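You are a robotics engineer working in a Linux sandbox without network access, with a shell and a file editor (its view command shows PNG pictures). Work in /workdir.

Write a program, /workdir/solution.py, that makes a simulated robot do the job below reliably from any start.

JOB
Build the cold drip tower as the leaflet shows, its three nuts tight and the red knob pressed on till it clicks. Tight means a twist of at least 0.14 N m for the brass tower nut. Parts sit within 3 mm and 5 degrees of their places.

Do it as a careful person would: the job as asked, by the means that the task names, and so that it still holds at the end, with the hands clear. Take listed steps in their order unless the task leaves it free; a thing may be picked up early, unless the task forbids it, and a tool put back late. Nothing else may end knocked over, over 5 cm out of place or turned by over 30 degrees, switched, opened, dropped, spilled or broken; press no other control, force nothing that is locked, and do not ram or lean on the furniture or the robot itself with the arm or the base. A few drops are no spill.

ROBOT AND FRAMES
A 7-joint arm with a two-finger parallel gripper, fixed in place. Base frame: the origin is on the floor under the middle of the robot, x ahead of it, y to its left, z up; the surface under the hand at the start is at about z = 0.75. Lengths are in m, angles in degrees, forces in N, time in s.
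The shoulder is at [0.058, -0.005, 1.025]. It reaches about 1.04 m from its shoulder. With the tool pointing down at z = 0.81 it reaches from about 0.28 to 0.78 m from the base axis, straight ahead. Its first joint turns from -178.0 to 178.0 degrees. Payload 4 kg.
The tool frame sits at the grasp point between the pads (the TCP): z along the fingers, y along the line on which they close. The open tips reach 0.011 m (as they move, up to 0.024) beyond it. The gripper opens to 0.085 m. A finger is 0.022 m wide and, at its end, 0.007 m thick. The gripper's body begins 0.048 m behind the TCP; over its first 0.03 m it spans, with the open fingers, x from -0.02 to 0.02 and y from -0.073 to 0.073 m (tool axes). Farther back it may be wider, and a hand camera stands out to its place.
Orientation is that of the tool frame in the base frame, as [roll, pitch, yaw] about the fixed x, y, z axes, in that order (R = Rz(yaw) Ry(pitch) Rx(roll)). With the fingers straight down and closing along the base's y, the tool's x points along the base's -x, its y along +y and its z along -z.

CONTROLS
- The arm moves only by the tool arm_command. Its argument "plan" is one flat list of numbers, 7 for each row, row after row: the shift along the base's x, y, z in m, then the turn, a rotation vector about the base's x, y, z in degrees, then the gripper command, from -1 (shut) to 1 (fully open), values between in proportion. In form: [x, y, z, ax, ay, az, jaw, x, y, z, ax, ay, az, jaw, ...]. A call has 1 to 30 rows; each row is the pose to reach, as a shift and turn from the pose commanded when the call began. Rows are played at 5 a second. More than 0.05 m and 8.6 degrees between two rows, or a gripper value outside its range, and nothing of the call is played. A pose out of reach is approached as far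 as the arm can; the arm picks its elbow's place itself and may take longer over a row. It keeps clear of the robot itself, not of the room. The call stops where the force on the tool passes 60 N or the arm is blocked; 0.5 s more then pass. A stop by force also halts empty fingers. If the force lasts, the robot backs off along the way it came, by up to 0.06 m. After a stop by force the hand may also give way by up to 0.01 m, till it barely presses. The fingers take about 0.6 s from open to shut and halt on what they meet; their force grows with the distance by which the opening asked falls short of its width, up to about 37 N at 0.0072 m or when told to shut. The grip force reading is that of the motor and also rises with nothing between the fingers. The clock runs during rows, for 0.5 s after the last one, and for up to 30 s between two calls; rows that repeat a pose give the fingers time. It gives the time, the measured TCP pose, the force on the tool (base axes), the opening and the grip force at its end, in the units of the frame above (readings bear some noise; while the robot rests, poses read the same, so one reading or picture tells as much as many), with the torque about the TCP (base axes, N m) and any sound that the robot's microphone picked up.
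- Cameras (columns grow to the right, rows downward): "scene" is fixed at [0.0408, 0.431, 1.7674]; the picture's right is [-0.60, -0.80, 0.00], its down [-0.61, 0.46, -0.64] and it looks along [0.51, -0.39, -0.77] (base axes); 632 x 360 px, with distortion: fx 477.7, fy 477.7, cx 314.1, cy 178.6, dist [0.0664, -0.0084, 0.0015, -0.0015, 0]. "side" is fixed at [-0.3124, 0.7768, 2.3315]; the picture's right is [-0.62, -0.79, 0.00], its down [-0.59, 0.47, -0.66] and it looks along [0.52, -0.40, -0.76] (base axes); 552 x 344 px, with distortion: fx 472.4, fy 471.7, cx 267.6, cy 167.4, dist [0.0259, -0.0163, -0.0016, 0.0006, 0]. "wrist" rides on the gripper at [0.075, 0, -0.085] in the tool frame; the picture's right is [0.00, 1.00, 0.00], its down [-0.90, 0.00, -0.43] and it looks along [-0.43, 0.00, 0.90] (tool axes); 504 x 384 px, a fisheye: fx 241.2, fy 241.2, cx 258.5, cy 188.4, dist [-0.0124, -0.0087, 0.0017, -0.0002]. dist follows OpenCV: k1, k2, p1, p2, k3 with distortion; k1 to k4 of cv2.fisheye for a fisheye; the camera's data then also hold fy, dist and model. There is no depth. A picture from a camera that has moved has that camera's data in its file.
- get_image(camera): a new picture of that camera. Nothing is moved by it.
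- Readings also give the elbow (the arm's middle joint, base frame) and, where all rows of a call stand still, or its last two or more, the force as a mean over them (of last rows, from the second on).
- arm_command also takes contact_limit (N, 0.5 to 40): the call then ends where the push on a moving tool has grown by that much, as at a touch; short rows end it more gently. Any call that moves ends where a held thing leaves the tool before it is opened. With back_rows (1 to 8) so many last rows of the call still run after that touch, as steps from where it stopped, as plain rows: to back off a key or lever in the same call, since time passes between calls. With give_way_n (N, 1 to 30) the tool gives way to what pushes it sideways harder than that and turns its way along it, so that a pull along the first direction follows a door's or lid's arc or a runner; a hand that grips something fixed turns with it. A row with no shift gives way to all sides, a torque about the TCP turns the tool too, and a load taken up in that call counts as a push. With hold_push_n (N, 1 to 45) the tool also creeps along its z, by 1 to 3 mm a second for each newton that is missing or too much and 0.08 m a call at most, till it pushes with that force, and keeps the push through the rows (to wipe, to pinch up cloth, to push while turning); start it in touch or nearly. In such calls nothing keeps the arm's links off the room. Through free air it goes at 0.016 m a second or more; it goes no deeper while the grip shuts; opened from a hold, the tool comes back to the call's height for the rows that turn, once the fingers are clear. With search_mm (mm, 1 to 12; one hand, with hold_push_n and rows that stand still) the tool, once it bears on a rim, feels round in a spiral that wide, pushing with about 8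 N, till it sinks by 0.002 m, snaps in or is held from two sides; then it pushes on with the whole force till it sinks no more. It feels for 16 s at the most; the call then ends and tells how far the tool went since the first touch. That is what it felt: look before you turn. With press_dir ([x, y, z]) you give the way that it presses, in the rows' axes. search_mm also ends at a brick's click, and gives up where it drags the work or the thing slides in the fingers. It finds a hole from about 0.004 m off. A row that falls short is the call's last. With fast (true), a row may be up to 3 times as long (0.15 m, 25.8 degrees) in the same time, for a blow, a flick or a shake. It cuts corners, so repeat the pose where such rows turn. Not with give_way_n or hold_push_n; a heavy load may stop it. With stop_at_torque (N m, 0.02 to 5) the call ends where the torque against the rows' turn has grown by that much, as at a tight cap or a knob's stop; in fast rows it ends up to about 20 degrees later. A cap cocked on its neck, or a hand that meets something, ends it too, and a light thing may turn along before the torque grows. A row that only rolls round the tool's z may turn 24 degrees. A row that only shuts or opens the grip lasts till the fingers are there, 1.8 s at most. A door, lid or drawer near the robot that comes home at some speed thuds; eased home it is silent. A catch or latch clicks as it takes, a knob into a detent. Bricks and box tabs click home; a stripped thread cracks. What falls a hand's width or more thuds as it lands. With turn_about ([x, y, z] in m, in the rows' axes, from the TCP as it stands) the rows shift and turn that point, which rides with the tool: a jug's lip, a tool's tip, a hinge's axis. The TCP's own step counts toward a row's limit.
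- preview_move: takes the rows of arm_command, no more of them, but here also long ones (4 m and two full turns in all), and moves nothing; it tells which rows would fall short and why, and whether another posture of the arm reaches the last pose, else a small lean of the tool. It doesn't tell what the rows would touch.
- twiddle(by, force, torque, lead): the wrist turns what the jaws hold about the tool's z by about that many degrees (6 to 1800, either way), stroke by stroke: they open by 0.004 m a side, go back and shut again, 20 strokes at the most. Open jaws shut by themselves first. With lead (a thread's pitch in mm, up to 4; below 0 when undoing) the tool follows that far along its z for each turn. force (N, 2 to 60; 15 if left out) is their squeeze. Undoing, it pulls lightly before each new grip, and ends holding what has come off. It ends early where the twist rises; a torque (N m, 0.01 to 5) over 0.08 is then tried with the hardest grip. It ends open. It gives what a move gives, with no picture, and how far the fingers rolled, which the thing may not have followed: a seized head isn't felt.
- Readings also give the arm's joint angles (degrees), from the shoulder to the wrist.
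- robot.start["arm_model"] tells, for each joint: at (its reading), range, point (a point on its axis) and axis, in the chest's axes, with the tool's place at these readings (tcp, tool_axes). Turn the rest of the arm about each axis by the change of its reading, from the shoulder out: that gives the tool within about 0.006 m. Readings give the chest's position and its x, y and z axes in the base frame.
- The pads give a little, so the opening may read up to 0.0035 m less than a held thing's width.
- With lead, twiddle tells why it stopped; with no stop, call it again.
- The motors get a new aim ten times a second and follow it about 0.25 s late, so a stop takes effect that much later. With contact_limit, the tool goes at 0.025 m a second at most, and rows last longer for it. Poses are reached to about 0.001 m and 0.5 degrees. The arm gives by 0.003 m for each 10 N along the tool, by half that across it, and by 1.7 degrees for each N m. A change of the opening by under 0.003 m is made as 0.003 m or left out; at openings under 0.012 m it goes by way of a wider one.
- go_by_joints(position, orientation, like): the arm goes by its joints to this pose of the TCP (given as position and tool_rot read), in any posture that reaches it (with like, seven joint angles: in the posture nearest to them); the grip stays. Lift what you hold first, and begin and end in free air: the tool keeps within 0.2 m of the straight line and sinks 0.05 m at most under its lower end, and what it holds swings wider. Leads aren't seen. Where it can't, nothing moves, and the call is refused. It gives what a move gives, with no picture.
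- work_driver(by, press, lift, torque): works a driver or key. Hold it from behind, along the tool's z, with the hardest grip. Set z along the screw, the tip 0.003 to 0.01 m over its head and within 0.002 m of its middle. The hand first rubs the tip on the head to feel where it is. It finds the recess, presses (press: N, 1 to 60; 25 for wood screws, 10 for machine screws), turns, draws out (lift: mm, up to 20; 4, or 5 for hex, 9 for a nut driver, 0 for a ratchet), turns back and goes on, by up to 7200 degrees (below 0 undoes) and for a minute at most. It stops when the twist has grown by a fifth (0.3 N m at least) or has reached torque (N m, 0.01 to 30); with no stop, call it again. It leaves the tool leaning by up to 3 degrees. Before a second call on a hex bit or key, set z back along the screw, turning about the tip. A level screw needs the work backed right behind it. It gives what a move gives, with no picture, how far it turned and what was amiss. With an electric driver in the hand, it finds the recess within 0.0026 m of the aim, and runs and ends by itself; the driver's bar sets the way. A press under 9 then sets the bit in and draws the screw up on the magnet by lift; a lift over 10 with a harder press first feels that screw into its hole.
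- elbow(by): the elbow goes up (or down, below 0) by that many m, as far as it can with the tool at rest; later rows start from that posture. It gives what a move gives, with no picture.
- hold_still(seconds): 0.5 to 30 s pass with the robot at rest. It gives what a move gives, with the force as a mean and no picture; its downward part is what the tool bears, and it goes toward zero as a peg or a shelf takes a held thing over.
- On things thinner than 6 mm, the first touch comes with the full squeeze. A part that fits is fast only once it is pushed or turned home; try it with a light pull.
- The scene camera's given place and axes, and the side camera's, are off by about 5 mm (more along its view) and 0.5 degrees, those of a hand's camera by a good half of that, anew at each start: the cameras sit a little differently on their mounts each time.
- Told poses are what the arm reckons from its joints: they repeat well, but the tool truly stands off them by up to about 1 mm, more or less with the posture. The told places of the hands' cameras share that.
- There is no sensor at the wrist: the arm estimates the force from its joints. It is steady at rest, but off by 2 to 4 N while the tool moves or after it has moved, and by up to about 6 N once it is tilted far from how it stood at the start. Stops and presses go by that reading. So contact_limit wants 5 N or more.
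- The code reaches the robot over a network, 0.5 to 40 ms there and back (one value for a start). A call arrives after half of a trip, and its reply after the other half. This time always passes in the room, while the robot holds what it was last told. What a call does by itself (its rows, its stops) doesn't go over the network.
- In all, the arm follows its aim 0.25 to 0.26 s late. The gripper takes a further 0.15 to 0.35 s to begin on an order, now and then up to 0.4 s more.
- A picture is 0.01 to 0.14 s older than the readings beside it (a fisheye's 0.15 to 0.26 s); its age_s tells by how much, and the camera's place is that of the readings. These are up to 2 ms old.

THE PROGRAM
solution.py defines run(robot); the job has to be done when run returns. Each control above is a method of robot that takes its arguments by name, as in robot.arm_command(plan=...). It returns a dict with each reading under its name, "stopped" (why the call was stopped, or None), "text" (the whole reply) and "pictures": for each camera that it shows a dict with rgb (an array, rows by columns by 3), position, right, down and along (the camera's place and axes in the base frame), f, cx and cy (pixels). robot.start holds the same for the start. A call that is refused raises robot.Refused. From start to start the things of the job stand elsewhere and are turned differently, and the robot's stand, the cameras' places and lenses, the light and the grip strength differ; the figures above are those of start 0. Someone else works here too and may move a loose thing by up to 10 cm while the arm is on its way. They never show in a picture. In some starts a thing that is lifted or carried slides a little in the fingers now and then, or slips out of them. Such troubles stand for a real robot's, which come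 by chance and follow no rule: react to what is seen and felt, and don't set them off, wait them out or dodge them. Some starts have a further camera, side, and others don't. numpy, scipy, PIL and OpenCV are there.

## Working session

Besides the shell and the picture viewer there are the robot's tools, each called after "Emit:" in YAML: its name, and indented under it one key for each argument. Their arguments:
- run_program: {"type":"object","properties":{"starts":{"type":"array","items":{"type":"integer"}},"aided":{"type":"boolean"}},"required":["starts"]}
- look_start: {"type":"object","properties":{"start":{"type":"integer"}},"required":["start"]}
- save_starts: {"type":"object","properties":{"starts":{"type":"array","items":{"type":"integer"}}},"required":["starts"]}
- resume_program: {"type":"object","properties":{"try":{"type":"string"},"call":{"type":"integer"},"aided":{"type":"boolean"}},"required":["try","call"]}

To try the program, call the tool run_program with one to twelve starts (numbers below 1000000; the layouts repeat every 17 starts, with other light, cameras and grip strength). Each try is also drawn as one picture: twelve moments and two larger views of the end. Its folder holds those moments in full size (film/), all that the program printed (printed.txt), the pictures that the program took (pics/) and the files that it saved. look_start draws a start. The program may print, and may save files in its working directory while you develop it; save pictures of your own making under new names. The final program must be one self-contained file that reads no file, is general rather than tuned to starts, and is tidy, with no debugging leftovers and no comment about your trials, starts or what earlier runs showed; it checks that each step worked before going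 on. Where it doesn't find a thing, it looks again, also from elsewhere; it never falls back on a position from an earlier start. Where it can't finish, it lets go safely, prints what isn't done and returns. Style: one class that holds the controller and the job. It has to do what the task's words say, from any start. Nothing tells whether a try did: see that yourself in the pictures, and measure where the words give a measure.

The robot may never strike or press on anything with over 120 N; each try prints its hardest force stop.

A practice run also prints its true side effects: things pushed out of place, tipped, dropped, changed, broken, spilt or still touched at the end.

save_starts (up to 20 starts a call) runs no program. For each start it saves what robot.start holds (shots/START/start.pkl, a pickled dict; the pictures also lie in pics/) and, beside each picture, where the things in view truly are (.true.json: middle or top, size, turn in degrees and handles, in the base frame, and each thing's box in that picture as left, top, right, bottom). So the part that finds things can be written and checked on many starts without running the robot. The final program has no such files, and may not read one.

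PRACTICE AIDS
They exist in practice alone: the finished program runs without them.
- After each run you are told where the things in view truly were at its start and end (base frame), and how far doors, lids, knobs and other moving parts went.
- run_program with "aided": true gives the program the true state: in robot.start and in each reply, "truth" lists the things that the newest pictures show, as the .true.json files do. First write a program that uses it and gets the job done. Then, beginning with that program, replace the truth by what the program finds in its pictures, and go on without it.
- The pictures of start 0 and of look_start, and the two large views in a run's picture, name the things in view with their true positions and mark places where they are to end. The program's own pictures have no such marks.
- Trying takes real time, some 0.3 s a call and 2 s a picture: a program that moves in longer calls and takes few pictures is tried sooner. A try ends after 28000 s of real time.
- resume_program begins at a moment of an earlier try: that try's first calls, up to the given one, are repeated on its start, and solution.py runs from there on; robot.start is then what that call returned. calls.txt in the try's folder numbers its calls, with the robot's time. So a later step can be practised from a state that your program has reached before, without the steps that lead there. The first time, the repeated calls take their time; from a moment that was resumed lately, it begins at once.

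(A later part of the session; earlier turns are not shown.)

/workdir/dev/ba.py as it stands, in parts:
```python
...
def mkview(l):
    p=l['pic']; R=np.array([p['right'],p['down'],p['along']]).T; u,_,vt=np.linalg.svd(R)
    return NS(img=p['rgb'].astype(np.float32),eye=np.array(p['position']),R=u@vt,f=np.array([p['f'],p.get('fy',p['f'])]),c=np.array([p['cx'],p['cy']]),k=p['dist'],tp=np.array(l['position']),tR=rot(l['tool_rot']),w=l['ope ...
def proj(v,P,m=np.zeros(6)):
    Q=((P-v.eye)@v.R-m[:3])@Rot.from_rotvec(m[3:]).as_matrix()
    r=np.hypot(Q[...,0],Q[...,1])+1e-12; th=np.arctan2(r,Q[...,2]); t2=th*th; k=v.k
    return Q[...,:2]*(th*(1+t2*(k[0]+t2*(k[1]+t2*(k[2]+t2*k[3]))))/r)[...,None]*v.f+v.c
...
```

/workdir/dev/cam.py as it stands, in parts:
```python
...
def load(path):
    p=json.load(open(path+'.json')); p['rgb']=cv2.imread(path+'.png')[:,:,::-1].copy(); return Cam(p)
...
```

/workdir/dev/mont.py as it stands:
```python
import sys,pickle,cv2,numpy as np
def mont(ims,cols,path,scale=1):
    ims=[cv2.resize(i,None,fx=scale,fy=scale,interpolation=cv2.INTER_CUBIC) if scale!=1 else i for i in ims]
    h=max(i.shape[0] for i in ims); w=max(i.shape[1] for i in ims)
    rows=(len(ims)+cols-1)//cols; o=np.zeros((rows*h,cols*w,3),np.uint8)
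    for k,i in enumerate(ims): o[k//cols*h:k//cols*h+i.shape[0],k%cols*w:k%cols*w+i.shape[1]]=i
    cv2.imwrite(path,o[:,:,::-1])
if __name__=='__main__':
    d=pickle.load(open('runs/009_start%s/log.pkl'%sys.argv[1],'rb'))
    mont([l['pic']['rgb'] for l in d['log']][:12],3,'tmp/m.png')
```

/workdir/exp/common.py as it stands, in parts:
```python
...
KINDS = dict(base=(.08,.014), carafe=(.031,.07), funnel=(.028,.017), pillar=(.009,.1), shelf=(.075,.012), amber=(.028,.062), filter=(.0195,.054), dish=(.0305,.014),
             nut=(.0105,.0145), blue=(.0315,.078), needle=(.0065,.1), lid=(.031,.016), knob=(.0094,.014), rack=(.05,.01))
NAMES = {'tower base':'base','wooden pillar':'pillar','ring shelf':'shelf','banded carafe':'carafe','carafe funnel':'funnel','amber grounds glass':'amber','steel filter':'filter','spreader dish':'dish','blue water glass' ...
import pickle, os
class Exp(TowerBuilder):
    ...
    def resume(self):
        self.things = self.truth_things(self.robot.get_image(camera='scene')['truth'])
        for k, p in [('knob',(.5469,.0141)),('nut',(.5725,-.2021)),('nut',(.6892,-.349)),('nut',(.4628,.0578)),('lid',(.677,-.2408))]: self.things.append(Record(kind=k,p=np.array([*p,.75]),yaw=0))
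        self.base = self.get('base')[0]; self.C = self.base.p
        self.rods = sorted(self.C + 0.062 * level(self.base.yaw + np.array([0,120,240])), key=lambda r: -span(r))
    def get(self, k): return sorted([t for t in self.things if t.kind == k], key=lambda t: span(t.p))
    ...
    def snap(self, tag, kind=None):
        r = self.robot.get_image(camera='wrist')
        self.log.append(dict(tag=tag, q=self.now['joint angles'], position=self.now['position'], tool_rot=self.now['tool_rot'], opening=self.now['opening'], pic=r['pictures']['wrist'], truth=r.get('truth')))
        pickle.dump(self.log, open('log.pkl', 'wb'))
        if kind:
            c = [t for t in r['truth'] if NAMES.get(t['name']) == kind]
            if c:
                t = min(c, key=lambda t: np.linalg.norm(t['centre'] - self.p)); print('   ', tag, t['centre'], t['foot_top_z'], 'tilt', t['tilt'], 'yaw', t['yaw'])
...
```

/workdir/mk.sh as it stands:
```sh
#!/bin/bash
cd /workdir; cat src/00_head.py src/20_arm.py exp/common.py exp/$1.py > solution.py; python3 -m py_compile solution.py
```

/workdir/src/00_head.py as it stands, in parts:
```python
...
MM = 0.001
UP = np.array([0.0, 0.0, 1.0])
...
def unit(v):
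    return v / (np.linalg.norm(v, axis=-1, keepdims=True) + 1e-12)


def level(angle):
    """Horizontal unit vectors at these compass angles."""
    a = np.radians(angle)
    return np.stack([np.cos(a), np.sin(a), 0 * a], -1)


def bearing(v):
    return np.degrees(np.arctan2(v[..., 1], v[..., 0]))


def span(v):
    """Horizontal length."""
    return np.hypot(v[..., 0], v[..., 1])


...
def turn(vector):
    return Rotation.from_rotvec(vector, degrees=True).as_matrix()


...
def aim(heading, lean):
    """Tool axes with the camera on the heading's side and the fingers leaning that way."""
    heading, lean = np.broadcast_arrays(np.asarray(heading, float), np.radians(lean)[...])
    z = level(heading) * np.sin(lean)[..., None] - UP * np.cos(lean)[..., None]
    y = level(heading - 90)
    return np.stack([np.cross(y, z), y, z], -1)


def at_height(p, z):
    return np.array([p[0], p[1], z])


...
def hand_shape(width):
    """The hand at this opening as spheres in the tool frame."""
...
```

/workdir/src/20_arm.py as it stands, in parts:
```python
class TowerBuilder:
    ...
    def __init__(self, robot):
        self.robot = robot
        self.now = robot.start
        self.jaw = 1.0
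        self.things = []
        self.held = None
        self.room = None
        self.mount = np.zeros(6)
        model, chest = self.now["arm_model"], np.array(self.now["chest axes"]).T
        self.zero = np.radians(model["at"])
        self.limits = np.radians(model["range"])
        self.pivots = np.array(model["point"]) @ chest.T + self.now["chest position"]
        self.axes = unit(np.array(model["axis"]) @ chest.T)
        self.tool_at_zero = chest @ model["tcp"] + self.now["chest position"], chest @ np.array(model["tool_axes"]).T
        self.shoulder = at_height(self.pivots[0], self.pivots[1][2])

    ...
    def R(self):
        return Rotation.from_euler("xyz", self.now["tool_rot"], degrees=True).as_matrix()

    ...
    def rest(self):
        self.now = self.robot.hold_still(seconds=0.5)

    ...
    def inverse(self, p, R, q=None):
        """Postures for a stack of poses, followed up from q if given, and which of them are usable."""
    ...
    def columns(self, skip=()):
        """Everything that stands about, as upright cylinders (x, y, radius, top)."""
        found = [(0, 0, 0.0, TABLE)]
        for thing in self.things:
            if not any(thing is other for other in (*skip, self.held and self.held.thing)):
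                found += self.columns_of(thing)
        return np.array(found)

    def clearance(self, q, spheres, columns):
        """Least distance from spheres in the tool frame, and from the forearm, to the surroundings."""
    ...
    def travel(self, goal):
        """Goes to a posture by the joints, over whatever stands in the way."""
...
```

View /workdir/tmp/m.png

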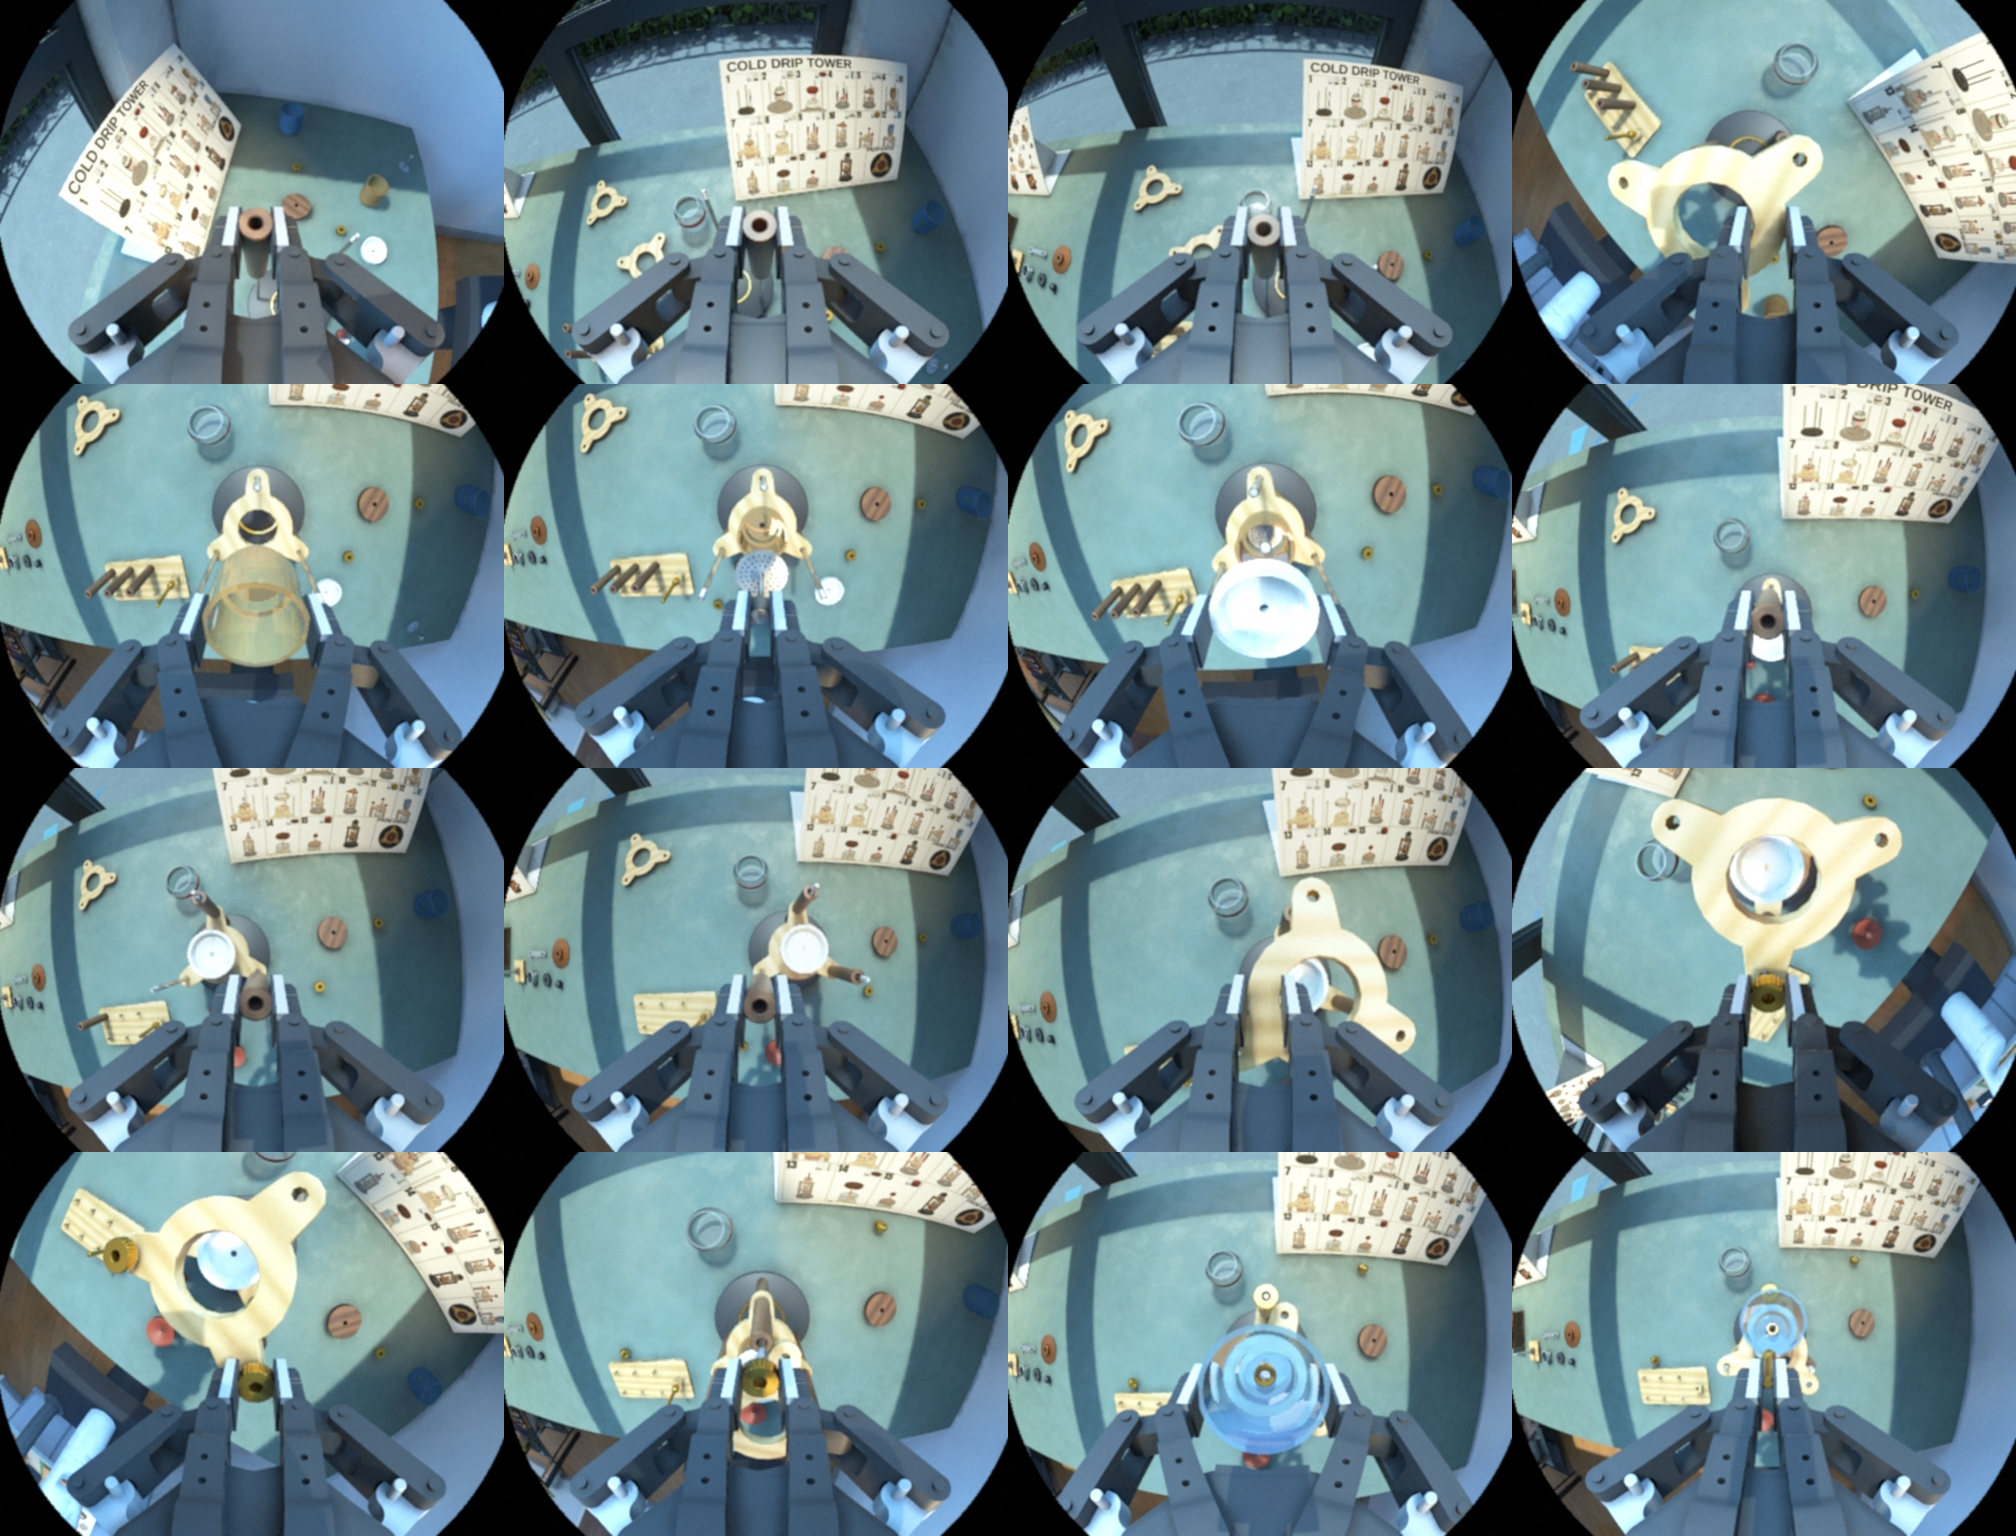

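```bash
cd /workdir
cat > dev/crop.py <<'E'
import sys,pickle,numpy as np,cv2
sys.path.insert(0,'/workdir/dev')
from ba import mkview,proj
from mont import mont
M0=np.r_[np.array([2.29,1.63,-9.11])*1e-3,np.radians([-.24,-.06,-.08])]
def crop(l,P,half,size=300,m=M0,gam=.8):
    v=mkview(l); uv=proj(v,np.array(P),m); r=half/np.linalg.norm(P-v.eye)*241
    s=size/(2*r); A=np.array([[s,0,size/2-s*uv[0]],[0,s,size/2-s*uv[1]]])
    im=cv2.warpAffine(l['pic']['rgb'],A,(size,size),flags=cv2.INTER_CUBIC)
    return ((im/255.)**gam*255).astype(np.uint8)
if __name__=='__main__':
    L=pickle.load(open('runs/019_start0/log.pkl','rb')); L0=pickle.load(open('runs/010_start0/log.pkl','rb')); L2=pickle.load(open('runs/020_start0/log.pkl','rb'))
    ims=[]
    for l,h in [(L0[1],.05),(L0[7],.045),(L[1],.025),(L[25],.05),(L[31],.04),(L[37],.045),(L[69],.02),(L2[1],.05),(L2[10],.03),(L2[19],.045),(L2[28],.02),(L2[15],.04),(L0[0],.06),(L0[5],.09),(L0[11],.09),(L[60],.1),(L[67],.1),(L[96],.1)]:
        v=mkview(l); ims.append(crop(l,v.tp+v.tR[:,2]*.015+(np.array([0,0,-.04]) if l['tag'][-4:] in('done','look','over') else 0),h,330))
    mont(ims,6,'tmp/m.png')
E
python3 dev/crop.py; sed -n '/def run/,$p' runs/007_start0/solution.py | grep -n -i -B8 -A8 drag | head -40
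```

```text
9-    a.pic()
10-    a.go(jaw=-1,hold=4); sh('grip',a.last)
11-    sh('still',robot.hold_still(seconds=1))
12-    a.go(a.p+[0,0,0.004],step=0.002,hold=3); sh('up',a.last)
13-    a.go(a.p+[0,0,0.01],step=0.002,hold=3); sh('up',a.last)
14-    a.pic('scene');a.pic()
15-    a.go(a.p+[0,0,-0.014],step=0.002,hold=3); sh('dn',a.last)
16-    for i in range(4):
17:        a.go(a.p+[-0.008,-0.018,0],step=0.004); sh('drag',a.last)
18-    a.go(jaw=-0.2,hold=3); sh('open',a.last)
19-    a.go(a.p-R[:,2]*0.08)
20-    a.pic('scene')
```

View /workdir/tmp/m.png

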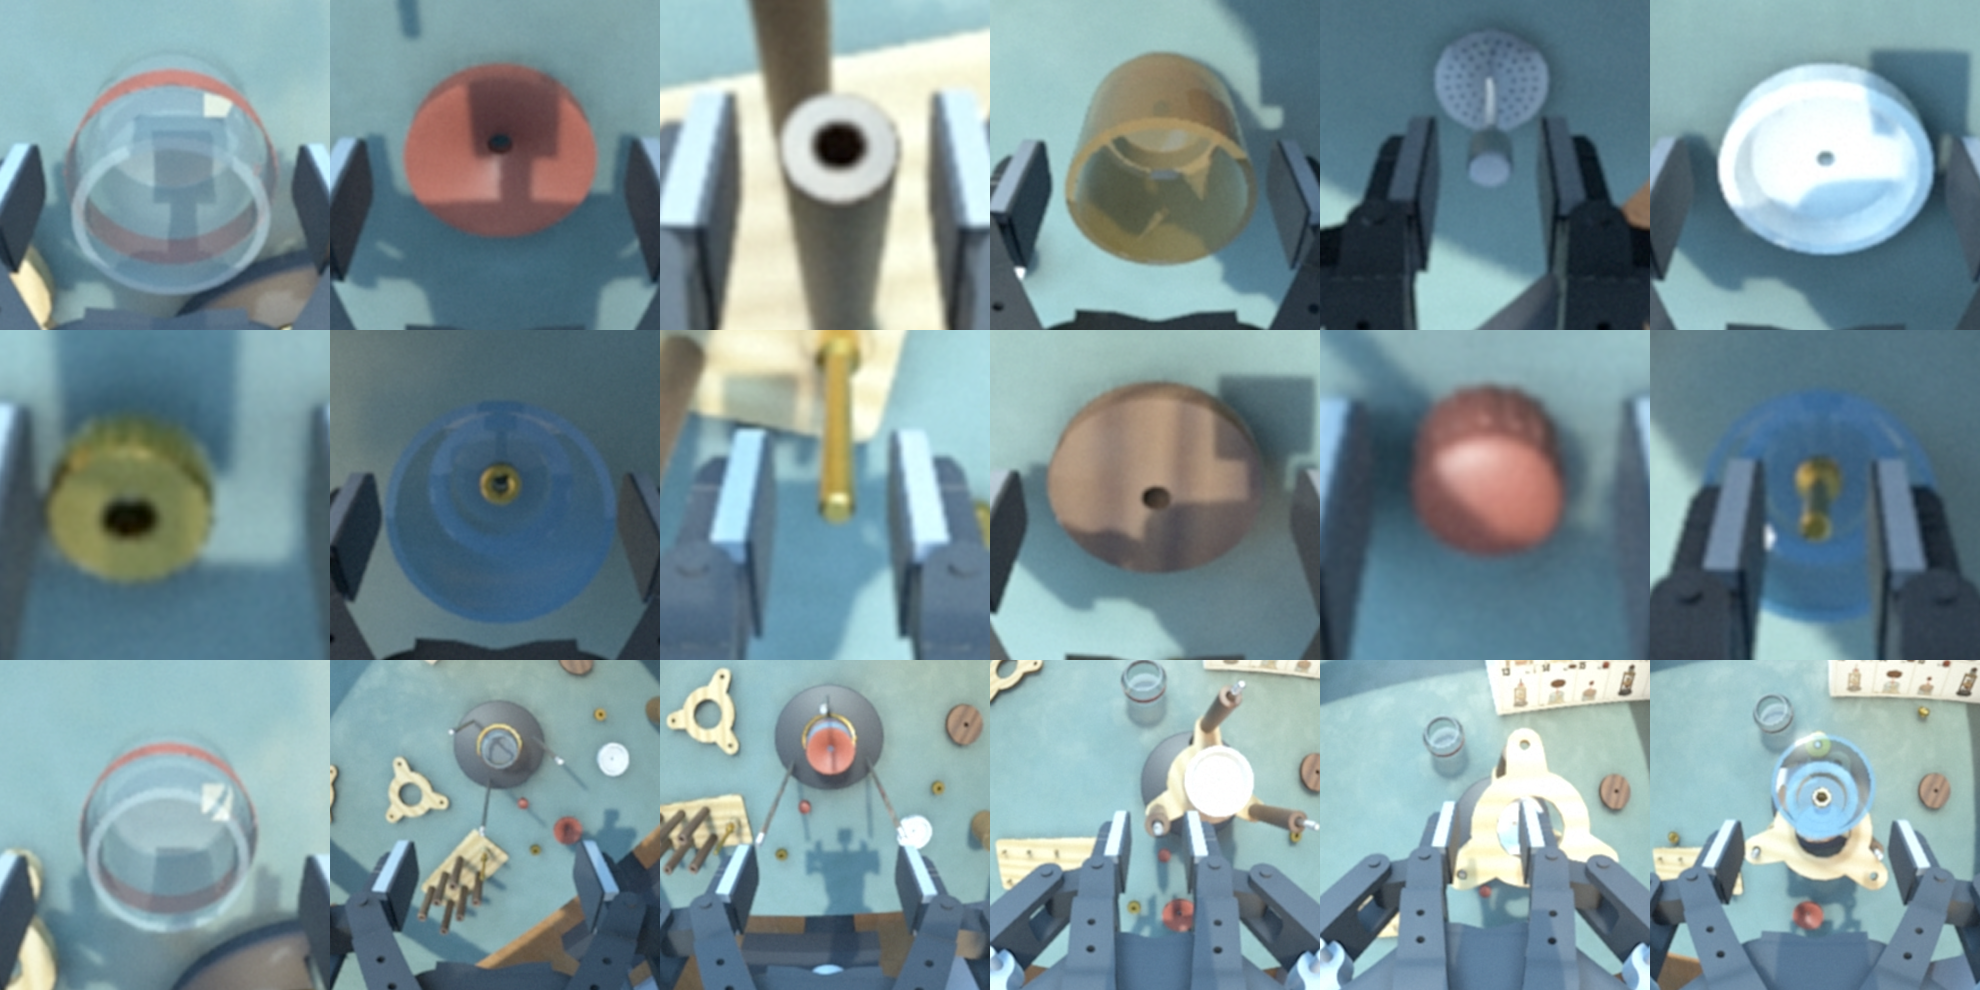

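```bash
cd /workdir; cat > src/05_picture.py <<'E'
def remounted(view, mount):
    """The same view from a camera that is shifted and turned by this much, in its own axes."""
    return Record(**{**vars(view), "eye": view.eye + view.R @ mount[:3], "R": view.R @ turn(mount[3:])})


def project(view, points):
    x, y, z = np.moveaxis((points - view.eye) @ view.R, -1, 0)
    off_axis = np.hypot(x, y) + 1e-12
    angle = np.minimum(np.arctan2(off_axis, z), 1.5)
    scale = angle * np.polyval([*view.dist[::-1], 1], angle ** 2) / off_axis
    return np.stack([x * scale, y * scale], -1) * view.f + view.centre


def lookup(image, pixels, method=cv2.INTER_LINEAR):
    """Values of an image at a two-dimensional array of pixel places; zero outside it."""
    return cv2.remap(image, pixels.astype(np.float32), None, method)


def edge_field(image, clear):
    """Cosine and sine of twice the edge normal's angle, fading to zero where there is no edge."""
    dx, dy = cv2.Scharr(image, -1, 1, 0) / 32, cv2.Scharr(image, -1, 0, 1) / 32
    xx, yy, xy = (dx * dx).sum(2), (dy * dy).sum(2), (dx * dy).sum(2)
    grain = np.median((xx + yy)[clear]) if clear.any() else 0
    return np.dstack([xx - yy, 2 * xy]) * (clear / (xx + yy + 4 * grain + 3))[..., None].astype(np.float32)


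def nearest_edges(view, pixels, normals, reach):
    """How far along its normal each pixel is from a marked edge, and whether there is one in reach."""
    steps = np.arange(-reach - 1.25, reach + 1.3, 0.25)
    profile = lookup(view.image, pixels[:, None] + steps[:, None] * normals[:, None], cv2.INTER_CUBIC)
    slope = np.linalg.norm(profile[:, 6:] - profile[:, :-6], axis=2)
    before, here, after, steps = slope[:, :-2], slope[:, 1:-1], slope[:, 2:], steps[4:-4]
    merit = np.where((here >= before) & (here > after), np.sqrt(here) * np.exp(-(steps / reach) ** 2), 0)
    best = np.arange(len(pixels)), merit.argmax(1)
    fraction = (before - after)[best] / np.minimum(before - 2 * here + after, -1e-6)[best] / 2
    return steps[best[1]] + 0.25 * fraction, np.where(merit[best] > 0, np.clip(here[best] / 12 - 0.4, 0, 1), 0)


def trace(view, outline, p, R):
    """For a stack of poses: an outline's points, their pixels and normals, and which face the camera."""
    points, along, facing = (outline[:, i:i + 3] @ np.swapaxes(R, 1, 2) for i in (0, 3, 6))
    points, girth = points + p[:, None], outline[:, 9:]
    side = np.cross(along, view.eye - points)
    ratio = np.minimum(np.abs(girth) / np.linalg.norm(side, axis=2, keepdims=True), 1)
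    points = points + np.abs(girth) * ratio * np.cross(unit(side), along) + girth * np.sqrt(1 - ratio ** 2) * unit(side)
    pixels = project(view, points)
    normals = unit(project(view, points + 0.1 * MM * along) - pixels)[..., ::-1] * [1, -1]
    return points, pixels, normals, ((facing * unit(view.eye - points)).sum(2) > -0.02) & (ratio[..., 0] < 0.6)


def circle(radius, z, centre=(0, 0), angles=None, solid=False):
    """Outline rows (point, tangent, facing, girth) of a level circle; sizes in mm.

    A circle low on a solid part shows only on the side that faces the camera."""
    if angles is None:
        angles = np.linspace(0, 360, int(np.clip(2.4 * radius, 14, 60)), endpoint=False)
    out = level(np.asarray(angles, float))
    return np.hstack([(radius * out + (*centre, z)) * MM, np.cross(UP, out), out * solid, 0 * out[:, :1]])


def wall(radius, low, high, centre=(0, 0), spacing=6):
    """Outline rows of the two flanks of an upright cylinder; sizes in mm."""
    heights = np.linspace(low, high, int((high - low) / spacing) + 2)
    return np.array([(*centre, z, *UP / MM, 0, 0, 0, girth) for z in heights for girth in (-radius, radius)]) * MM


E
cat > dev/v.py <<'E'
import sys,pickle,glob,os
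sys.path.insert(0,'/workdir/dev')
from mont import mont
for f in sorted(glob.glob('/workdir/src/*.py')): 
    if f.split('/')[-1]<'20': exec(open(f).read())
M0=np.r_[np.array([2.29,1.63,-9.11])*1e-3,[-.24,-.06,-.08]]
def rawview(l,m=np.zeros(6)):
    p=l['pic']; R=Rotation.from_matrix(np.array([p['right'],p['down'],p['along']]).T).as_matrix()
    v=Record(rgb=p['rgb'],image=cv2.GaussianBlur(p['rgb'].astype(np.float32),(0,0),.6),eye=np.array(p['position']),R=R,f=np.array([p['f'],p['fy']]),centre=np.array([p['cx'],p['cy']]),dist=p['dist'],tag=l['tag'])
    v=remounted(v,m); v.tp=np.array(l['position']); v.tR=Rotation.from_euler('xyz',l['tool_rot'],degrees=True).as_matrix()
    clear=np.zeros(p['rgb'].shape[:2],np.uint8); cv2.circle(clear,tuple(int(c) for c in v.centre),int(1.02*v.f[0]),1,-1)
    s=hand_shape(np.clip(l['opening'],0,.085)); c=s[:,:3]@v.tR.T+v.tp; d=(c-v.eye)@v.R[:,2]; k=d>.02
    for uv,r in zip(project(v,c[k]),s[k,3]/np.linalg.norm(c[k]-v.eye,axis=1)*v.f[0]): cv2.circle(clear,tuple(int(round(x)) for x in uv),int(r+3),0,-1)
    v.clear=clear; v.field=edge_field(v.image,clear>0); return v
def L(r): return pickle.load(open('/workdir/runs/%s/log.pkl'%r,'rb'))
E
cat > dev/rz.py <<'E'
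from v import *
A,B,C=L('010_start0'),L('019_start0'),L('020_start0')
S=L('009_start0')['log']
# part: views, start xy, seed circles, rmax, zmax
ims=[]
tr={t['name']:t for t in B[0]['truth']}
parts=dict(carafe=([A[0],A[1]],None,'banded carafe',[(28,70),(31.5,50)],36,75),
 funnel=([A[6],A[7]],None,'carafe funnel',[(28.1,17)],36,25), amber=([B[24],B[25]],None,'amber grounds glass',[(28,62)],36,68),
 filter=([B[30],B[31]],None,'steel filter',[(19.5,4)],36,60), dish=([B[36],B[37]],None,'spreader dish',[(30.6,14.4)],36,25),
 blue=([C[0],C[1]],None,'blue water glass',[(31.4,78)],36,84), lid=([C[18],C[19]],(.677,-.2408),None,[(31.1,16)],36,25),
 nut=([B[68],B[69]],(.4628,.0578),None,[(10.5,14.5)],18,25), knob=([C[27],C[28]],(.5469,.0141),None,[(9.4,13)],18,25))
for name,(ls,xy,tn,seed,rm,zm) in parts.items():
    V=[rawview(l,M0) for l in ls]
    if xy is None: xy=[t for t in ls[-1]['truth'] if t['name']==tn][0]['centre'][:2]
    o=np.vstack([circle(*s) for s in seed]); g=np.arange(-2,2.1,.2)*MM
    P=np.array([(xy[0]+a,xy[1]+b,.75) for a in g for b in g]); R=np.tile(np.eye(3),(len(P),1,1))
    def resp(v,o,P,R):
        _,uv,n,f=trace(v,o,P,R); a=lookup(v.image,uv+.6*n,cv2.INTER_CUBIC)-lookup(v.image,uv-.6*n,cv2.INTER_CUBIC); w=lookup(v.clear,uv,cv2.INTER_NEAREST)
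        return np.sqrt(np.linalg.norm(a,axis=2))*w,w
    p=P[sum(resp(v,o,P,R)[0].sum(1) for v in V).argmax()]; print(name,(p[:2]-xy)*1e3)
    rs=np.arange(1,rm,.25); zs=np.arange(zm,-2,-.5); Pz=p+np.outer(zs,UP)*MM; Rz=np.tile(np.eye(3),(len(zs),1,1))
    M=np.zeros((len(zs),len(rs)))
    for j,r in enumerate(rs):
        x=[resp(v,circle(r,0,angles=np.arange(0,360,5.)),Pz,Rz) for v in V]; M[:,j]=sum(a.sum(1) for a,_ in x)/(sum(w.sum(1) for _,w in x)+1e-6)
    pk=(M==cv2.dilate(M,np.ones((9,7)))); idx=sorted(zip(M[pk],*np.nonzero(pk)),reverse=True)[:8]
    print('   ',[(float(rs[j]),float(zs[i]),round(float(m),1)) for m,i,j in idx])
    im=cv2.applyColorMap((np.clip((M-M.min())/(M.max()-M.min()),0,1)*255).astype(np.uint8),cv2.COLORMAP_INFERNO)[:,:,::-1]; im=cv2.resize(im,None,fx=1.5,fy=3)
    cv2.putText(im,name,(2,12),0,.5,(255,255,255)); ims.append(im)
mont(ims,9,'/workdir/tmp/m.png')
v=[rawview(l,M0) for l in (A[1],B[1],C[10])]
mont([np.where(x.clear[...,None]>0,x.rgb,x.rgb//2+np.uint8([100,0,0])) for x in v],3,'/workdir/tmp/m2.png')
a,b=cv2.imread('/workdir/tmp/m.png'),cv2.imread('/workdir/tmp/m2.png'); mont([a[:,:,::-1],b[:,:,::-1]],1,'/workdir/tmp/m.png')
E
cd dev; python3 rz.py
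```

```text
carafe [0.6 0.2]
    [(24.0, 72.5, 4.8), (31.75, 51.0, 4.3), (32.25, 37.0, 4.2), (29.5, 41.5, 4.0), (34.5, 47.5, 4.0), (27.25, 69.5, 4.0), (26.75, 11.0, 3.6), (21.75, 70.5, 3.6)]
funnel [ 0.6 -1.4]
    [(3.75, 5.0, 5.0), (28.25, 17.0, 4.8), (1.0, 12.0, 4.4), (1.0, 22.5, 4.0), (3.0, 18.5, 3.8), (8.25, 22.5, 2.6), (5.5, 25.0, 2.5), (9.75, 4.0, 2.3)]
amber [-1.4 -1.2]
    [(28.0, 62.0, 5.4), (27.75, 13.0, 4.2), (25.75, 64.5, 4.2), (26.25, 7.5, 3.9), (23.75, -1.0, 3.8), (3.25, 5.0, 3.7), (1.0, 10.5, 3.4), (25.0, 18.0, 3.2)]
filter [-1.  -0.8]
    [(5.25, 53.5, 5.3), (19.25, 4.0, 5.0), (1.5, 4.5, 4.5), (1.75, 20.5, 3.5), (3.75, 37.0, 3.5), (1.25, 28.5, 3.4), (1.0, 44.5, 3.3), (1.0, 32.0, 3.2)]
dish [-0.2 -2. ]
    [(30.25, 15.0, 7.8), (2.0, 4.0, 7.8), (22.0, 7.0, 2.8), (3.5, 13.5, 2.7), (27.0, 8.0, 2.6), (24.25, 2.0, 2.5), (1.0, 18.0, 2.2), (3.5, 22.0, 2.0)]
blue [-0.4 -1.2]
    [(3.75, 19.0, 5.3), (2.25, 5.5, 5.1), (8.25, 19.5, 4.9), (5.75, 31.5, 4.4), (7.25, -1.0, 4.3), (1.0, 41.5, 3.3), (32.25, 77.5, 3.2), (1.5, 53.5, 3.0)]
lid [0.4 0.2]
    [(4.0, 16.0, 7.2), (1.0, 9.5, 5.5), (1.0, 22.5, 4.4), (31.0, 16.0, 4.4), (32.75, 13.0, 4.0), (30.25, 1.0, 3.3), (3.5, 5.0, 3.0), (8.25, 25.0, 2.8)]
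nut [-2.  2.]
    [(2.25, 15.0, 4.8), (1.0, 19.5, 4.7), (12.75, 12.0, 4.3), (6.5, 21.0, 4.0), (11.0, 5.5, 3.7), (4.0, 25.0, 3.5), (8.25, 2.0, 3.5), (11.75, -1.5, 3.3)]
knob [-1.   0.4]
    [(9.5, 13.0, 5.9), (9.5, -1.0, 5.1), (6.5, 7.0, 5.0), (1.0, -1.5, 4.1), (1.0, 18.0, 3.7), (2.25, 23.0, 3.4)]
```

View /workdir/tmp/m.png

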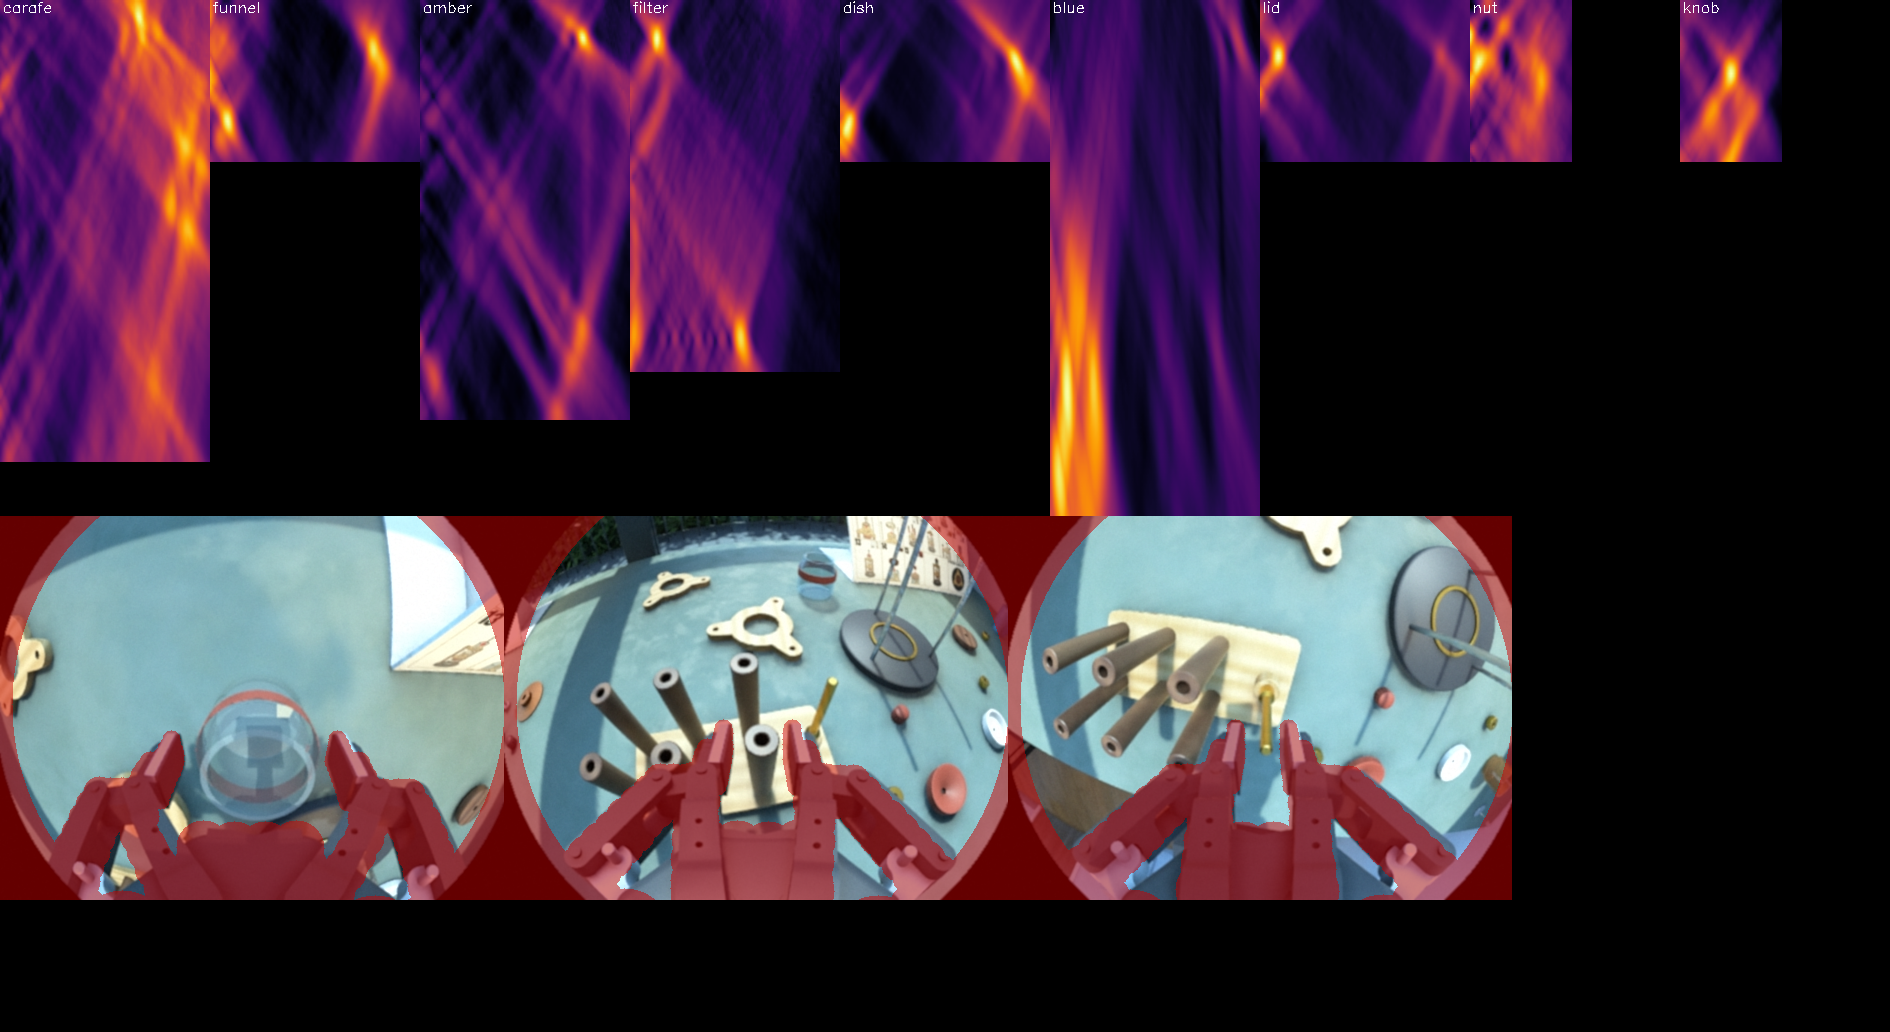

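```bash
cd /workdir; cat > exp/e5.py <<'E'
def run(robot):
    e = Exp(robot); e.resume(); C = e.C; az0 = bearing(C - e.shoulder)
    def view(P, R, tag):
        q, ok = e.inverse(P[None], R[None])
        if ok[0] and e.clearance(q, hand_shape(e.width), e.columns())[0] > .015:
            e.travel(q[0]); e.rest(); e.snap(tag)
        else: print('skip', tag)
    for az in range(-105, 76, 30): view(at_height(e.shoulder + .37 * level(az), 1.08), aim(az, 25.), 'inner')
    for d in range(60, -61, -20): view(at_height(e.shoulder + .51 * level(az0 + d), 1.08), aim(az0 + d, 25.), 'outer')
    mid = e.shoulder + min(span(C - e.shoulder), .6) * level(az0)
    for h in (-150, -75, 0, 75, 150): view(at_height(mid, 1.06), aim(az0 + h, 0.), 'tower')
    if span(C - [.655, -.029, 0]) < .01:
        for k in ('carafe', 'shelf', 'needle', 'knob', 'funnel', 'dish', 'nut', 'amber', 'filter', 'lid', 'blue'):
            t = e.get(k)[0]; a = bearing(t.p - e.shoulder)
            for h, lean in ((-130, 0), (-65, 0), (0, 0), (0, 45), (65, 0), (130, 0)):
                R = aim(a + h, float(lean)); view(t.p + UP * (KINDS[k][1] + .035) - .012 * level(a + h) * (lean > 0), R, k)
E
./mk.sh e5; cat dev/../runs/009_start0/printed.txt | tail -3
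```

```text
(no output)
```

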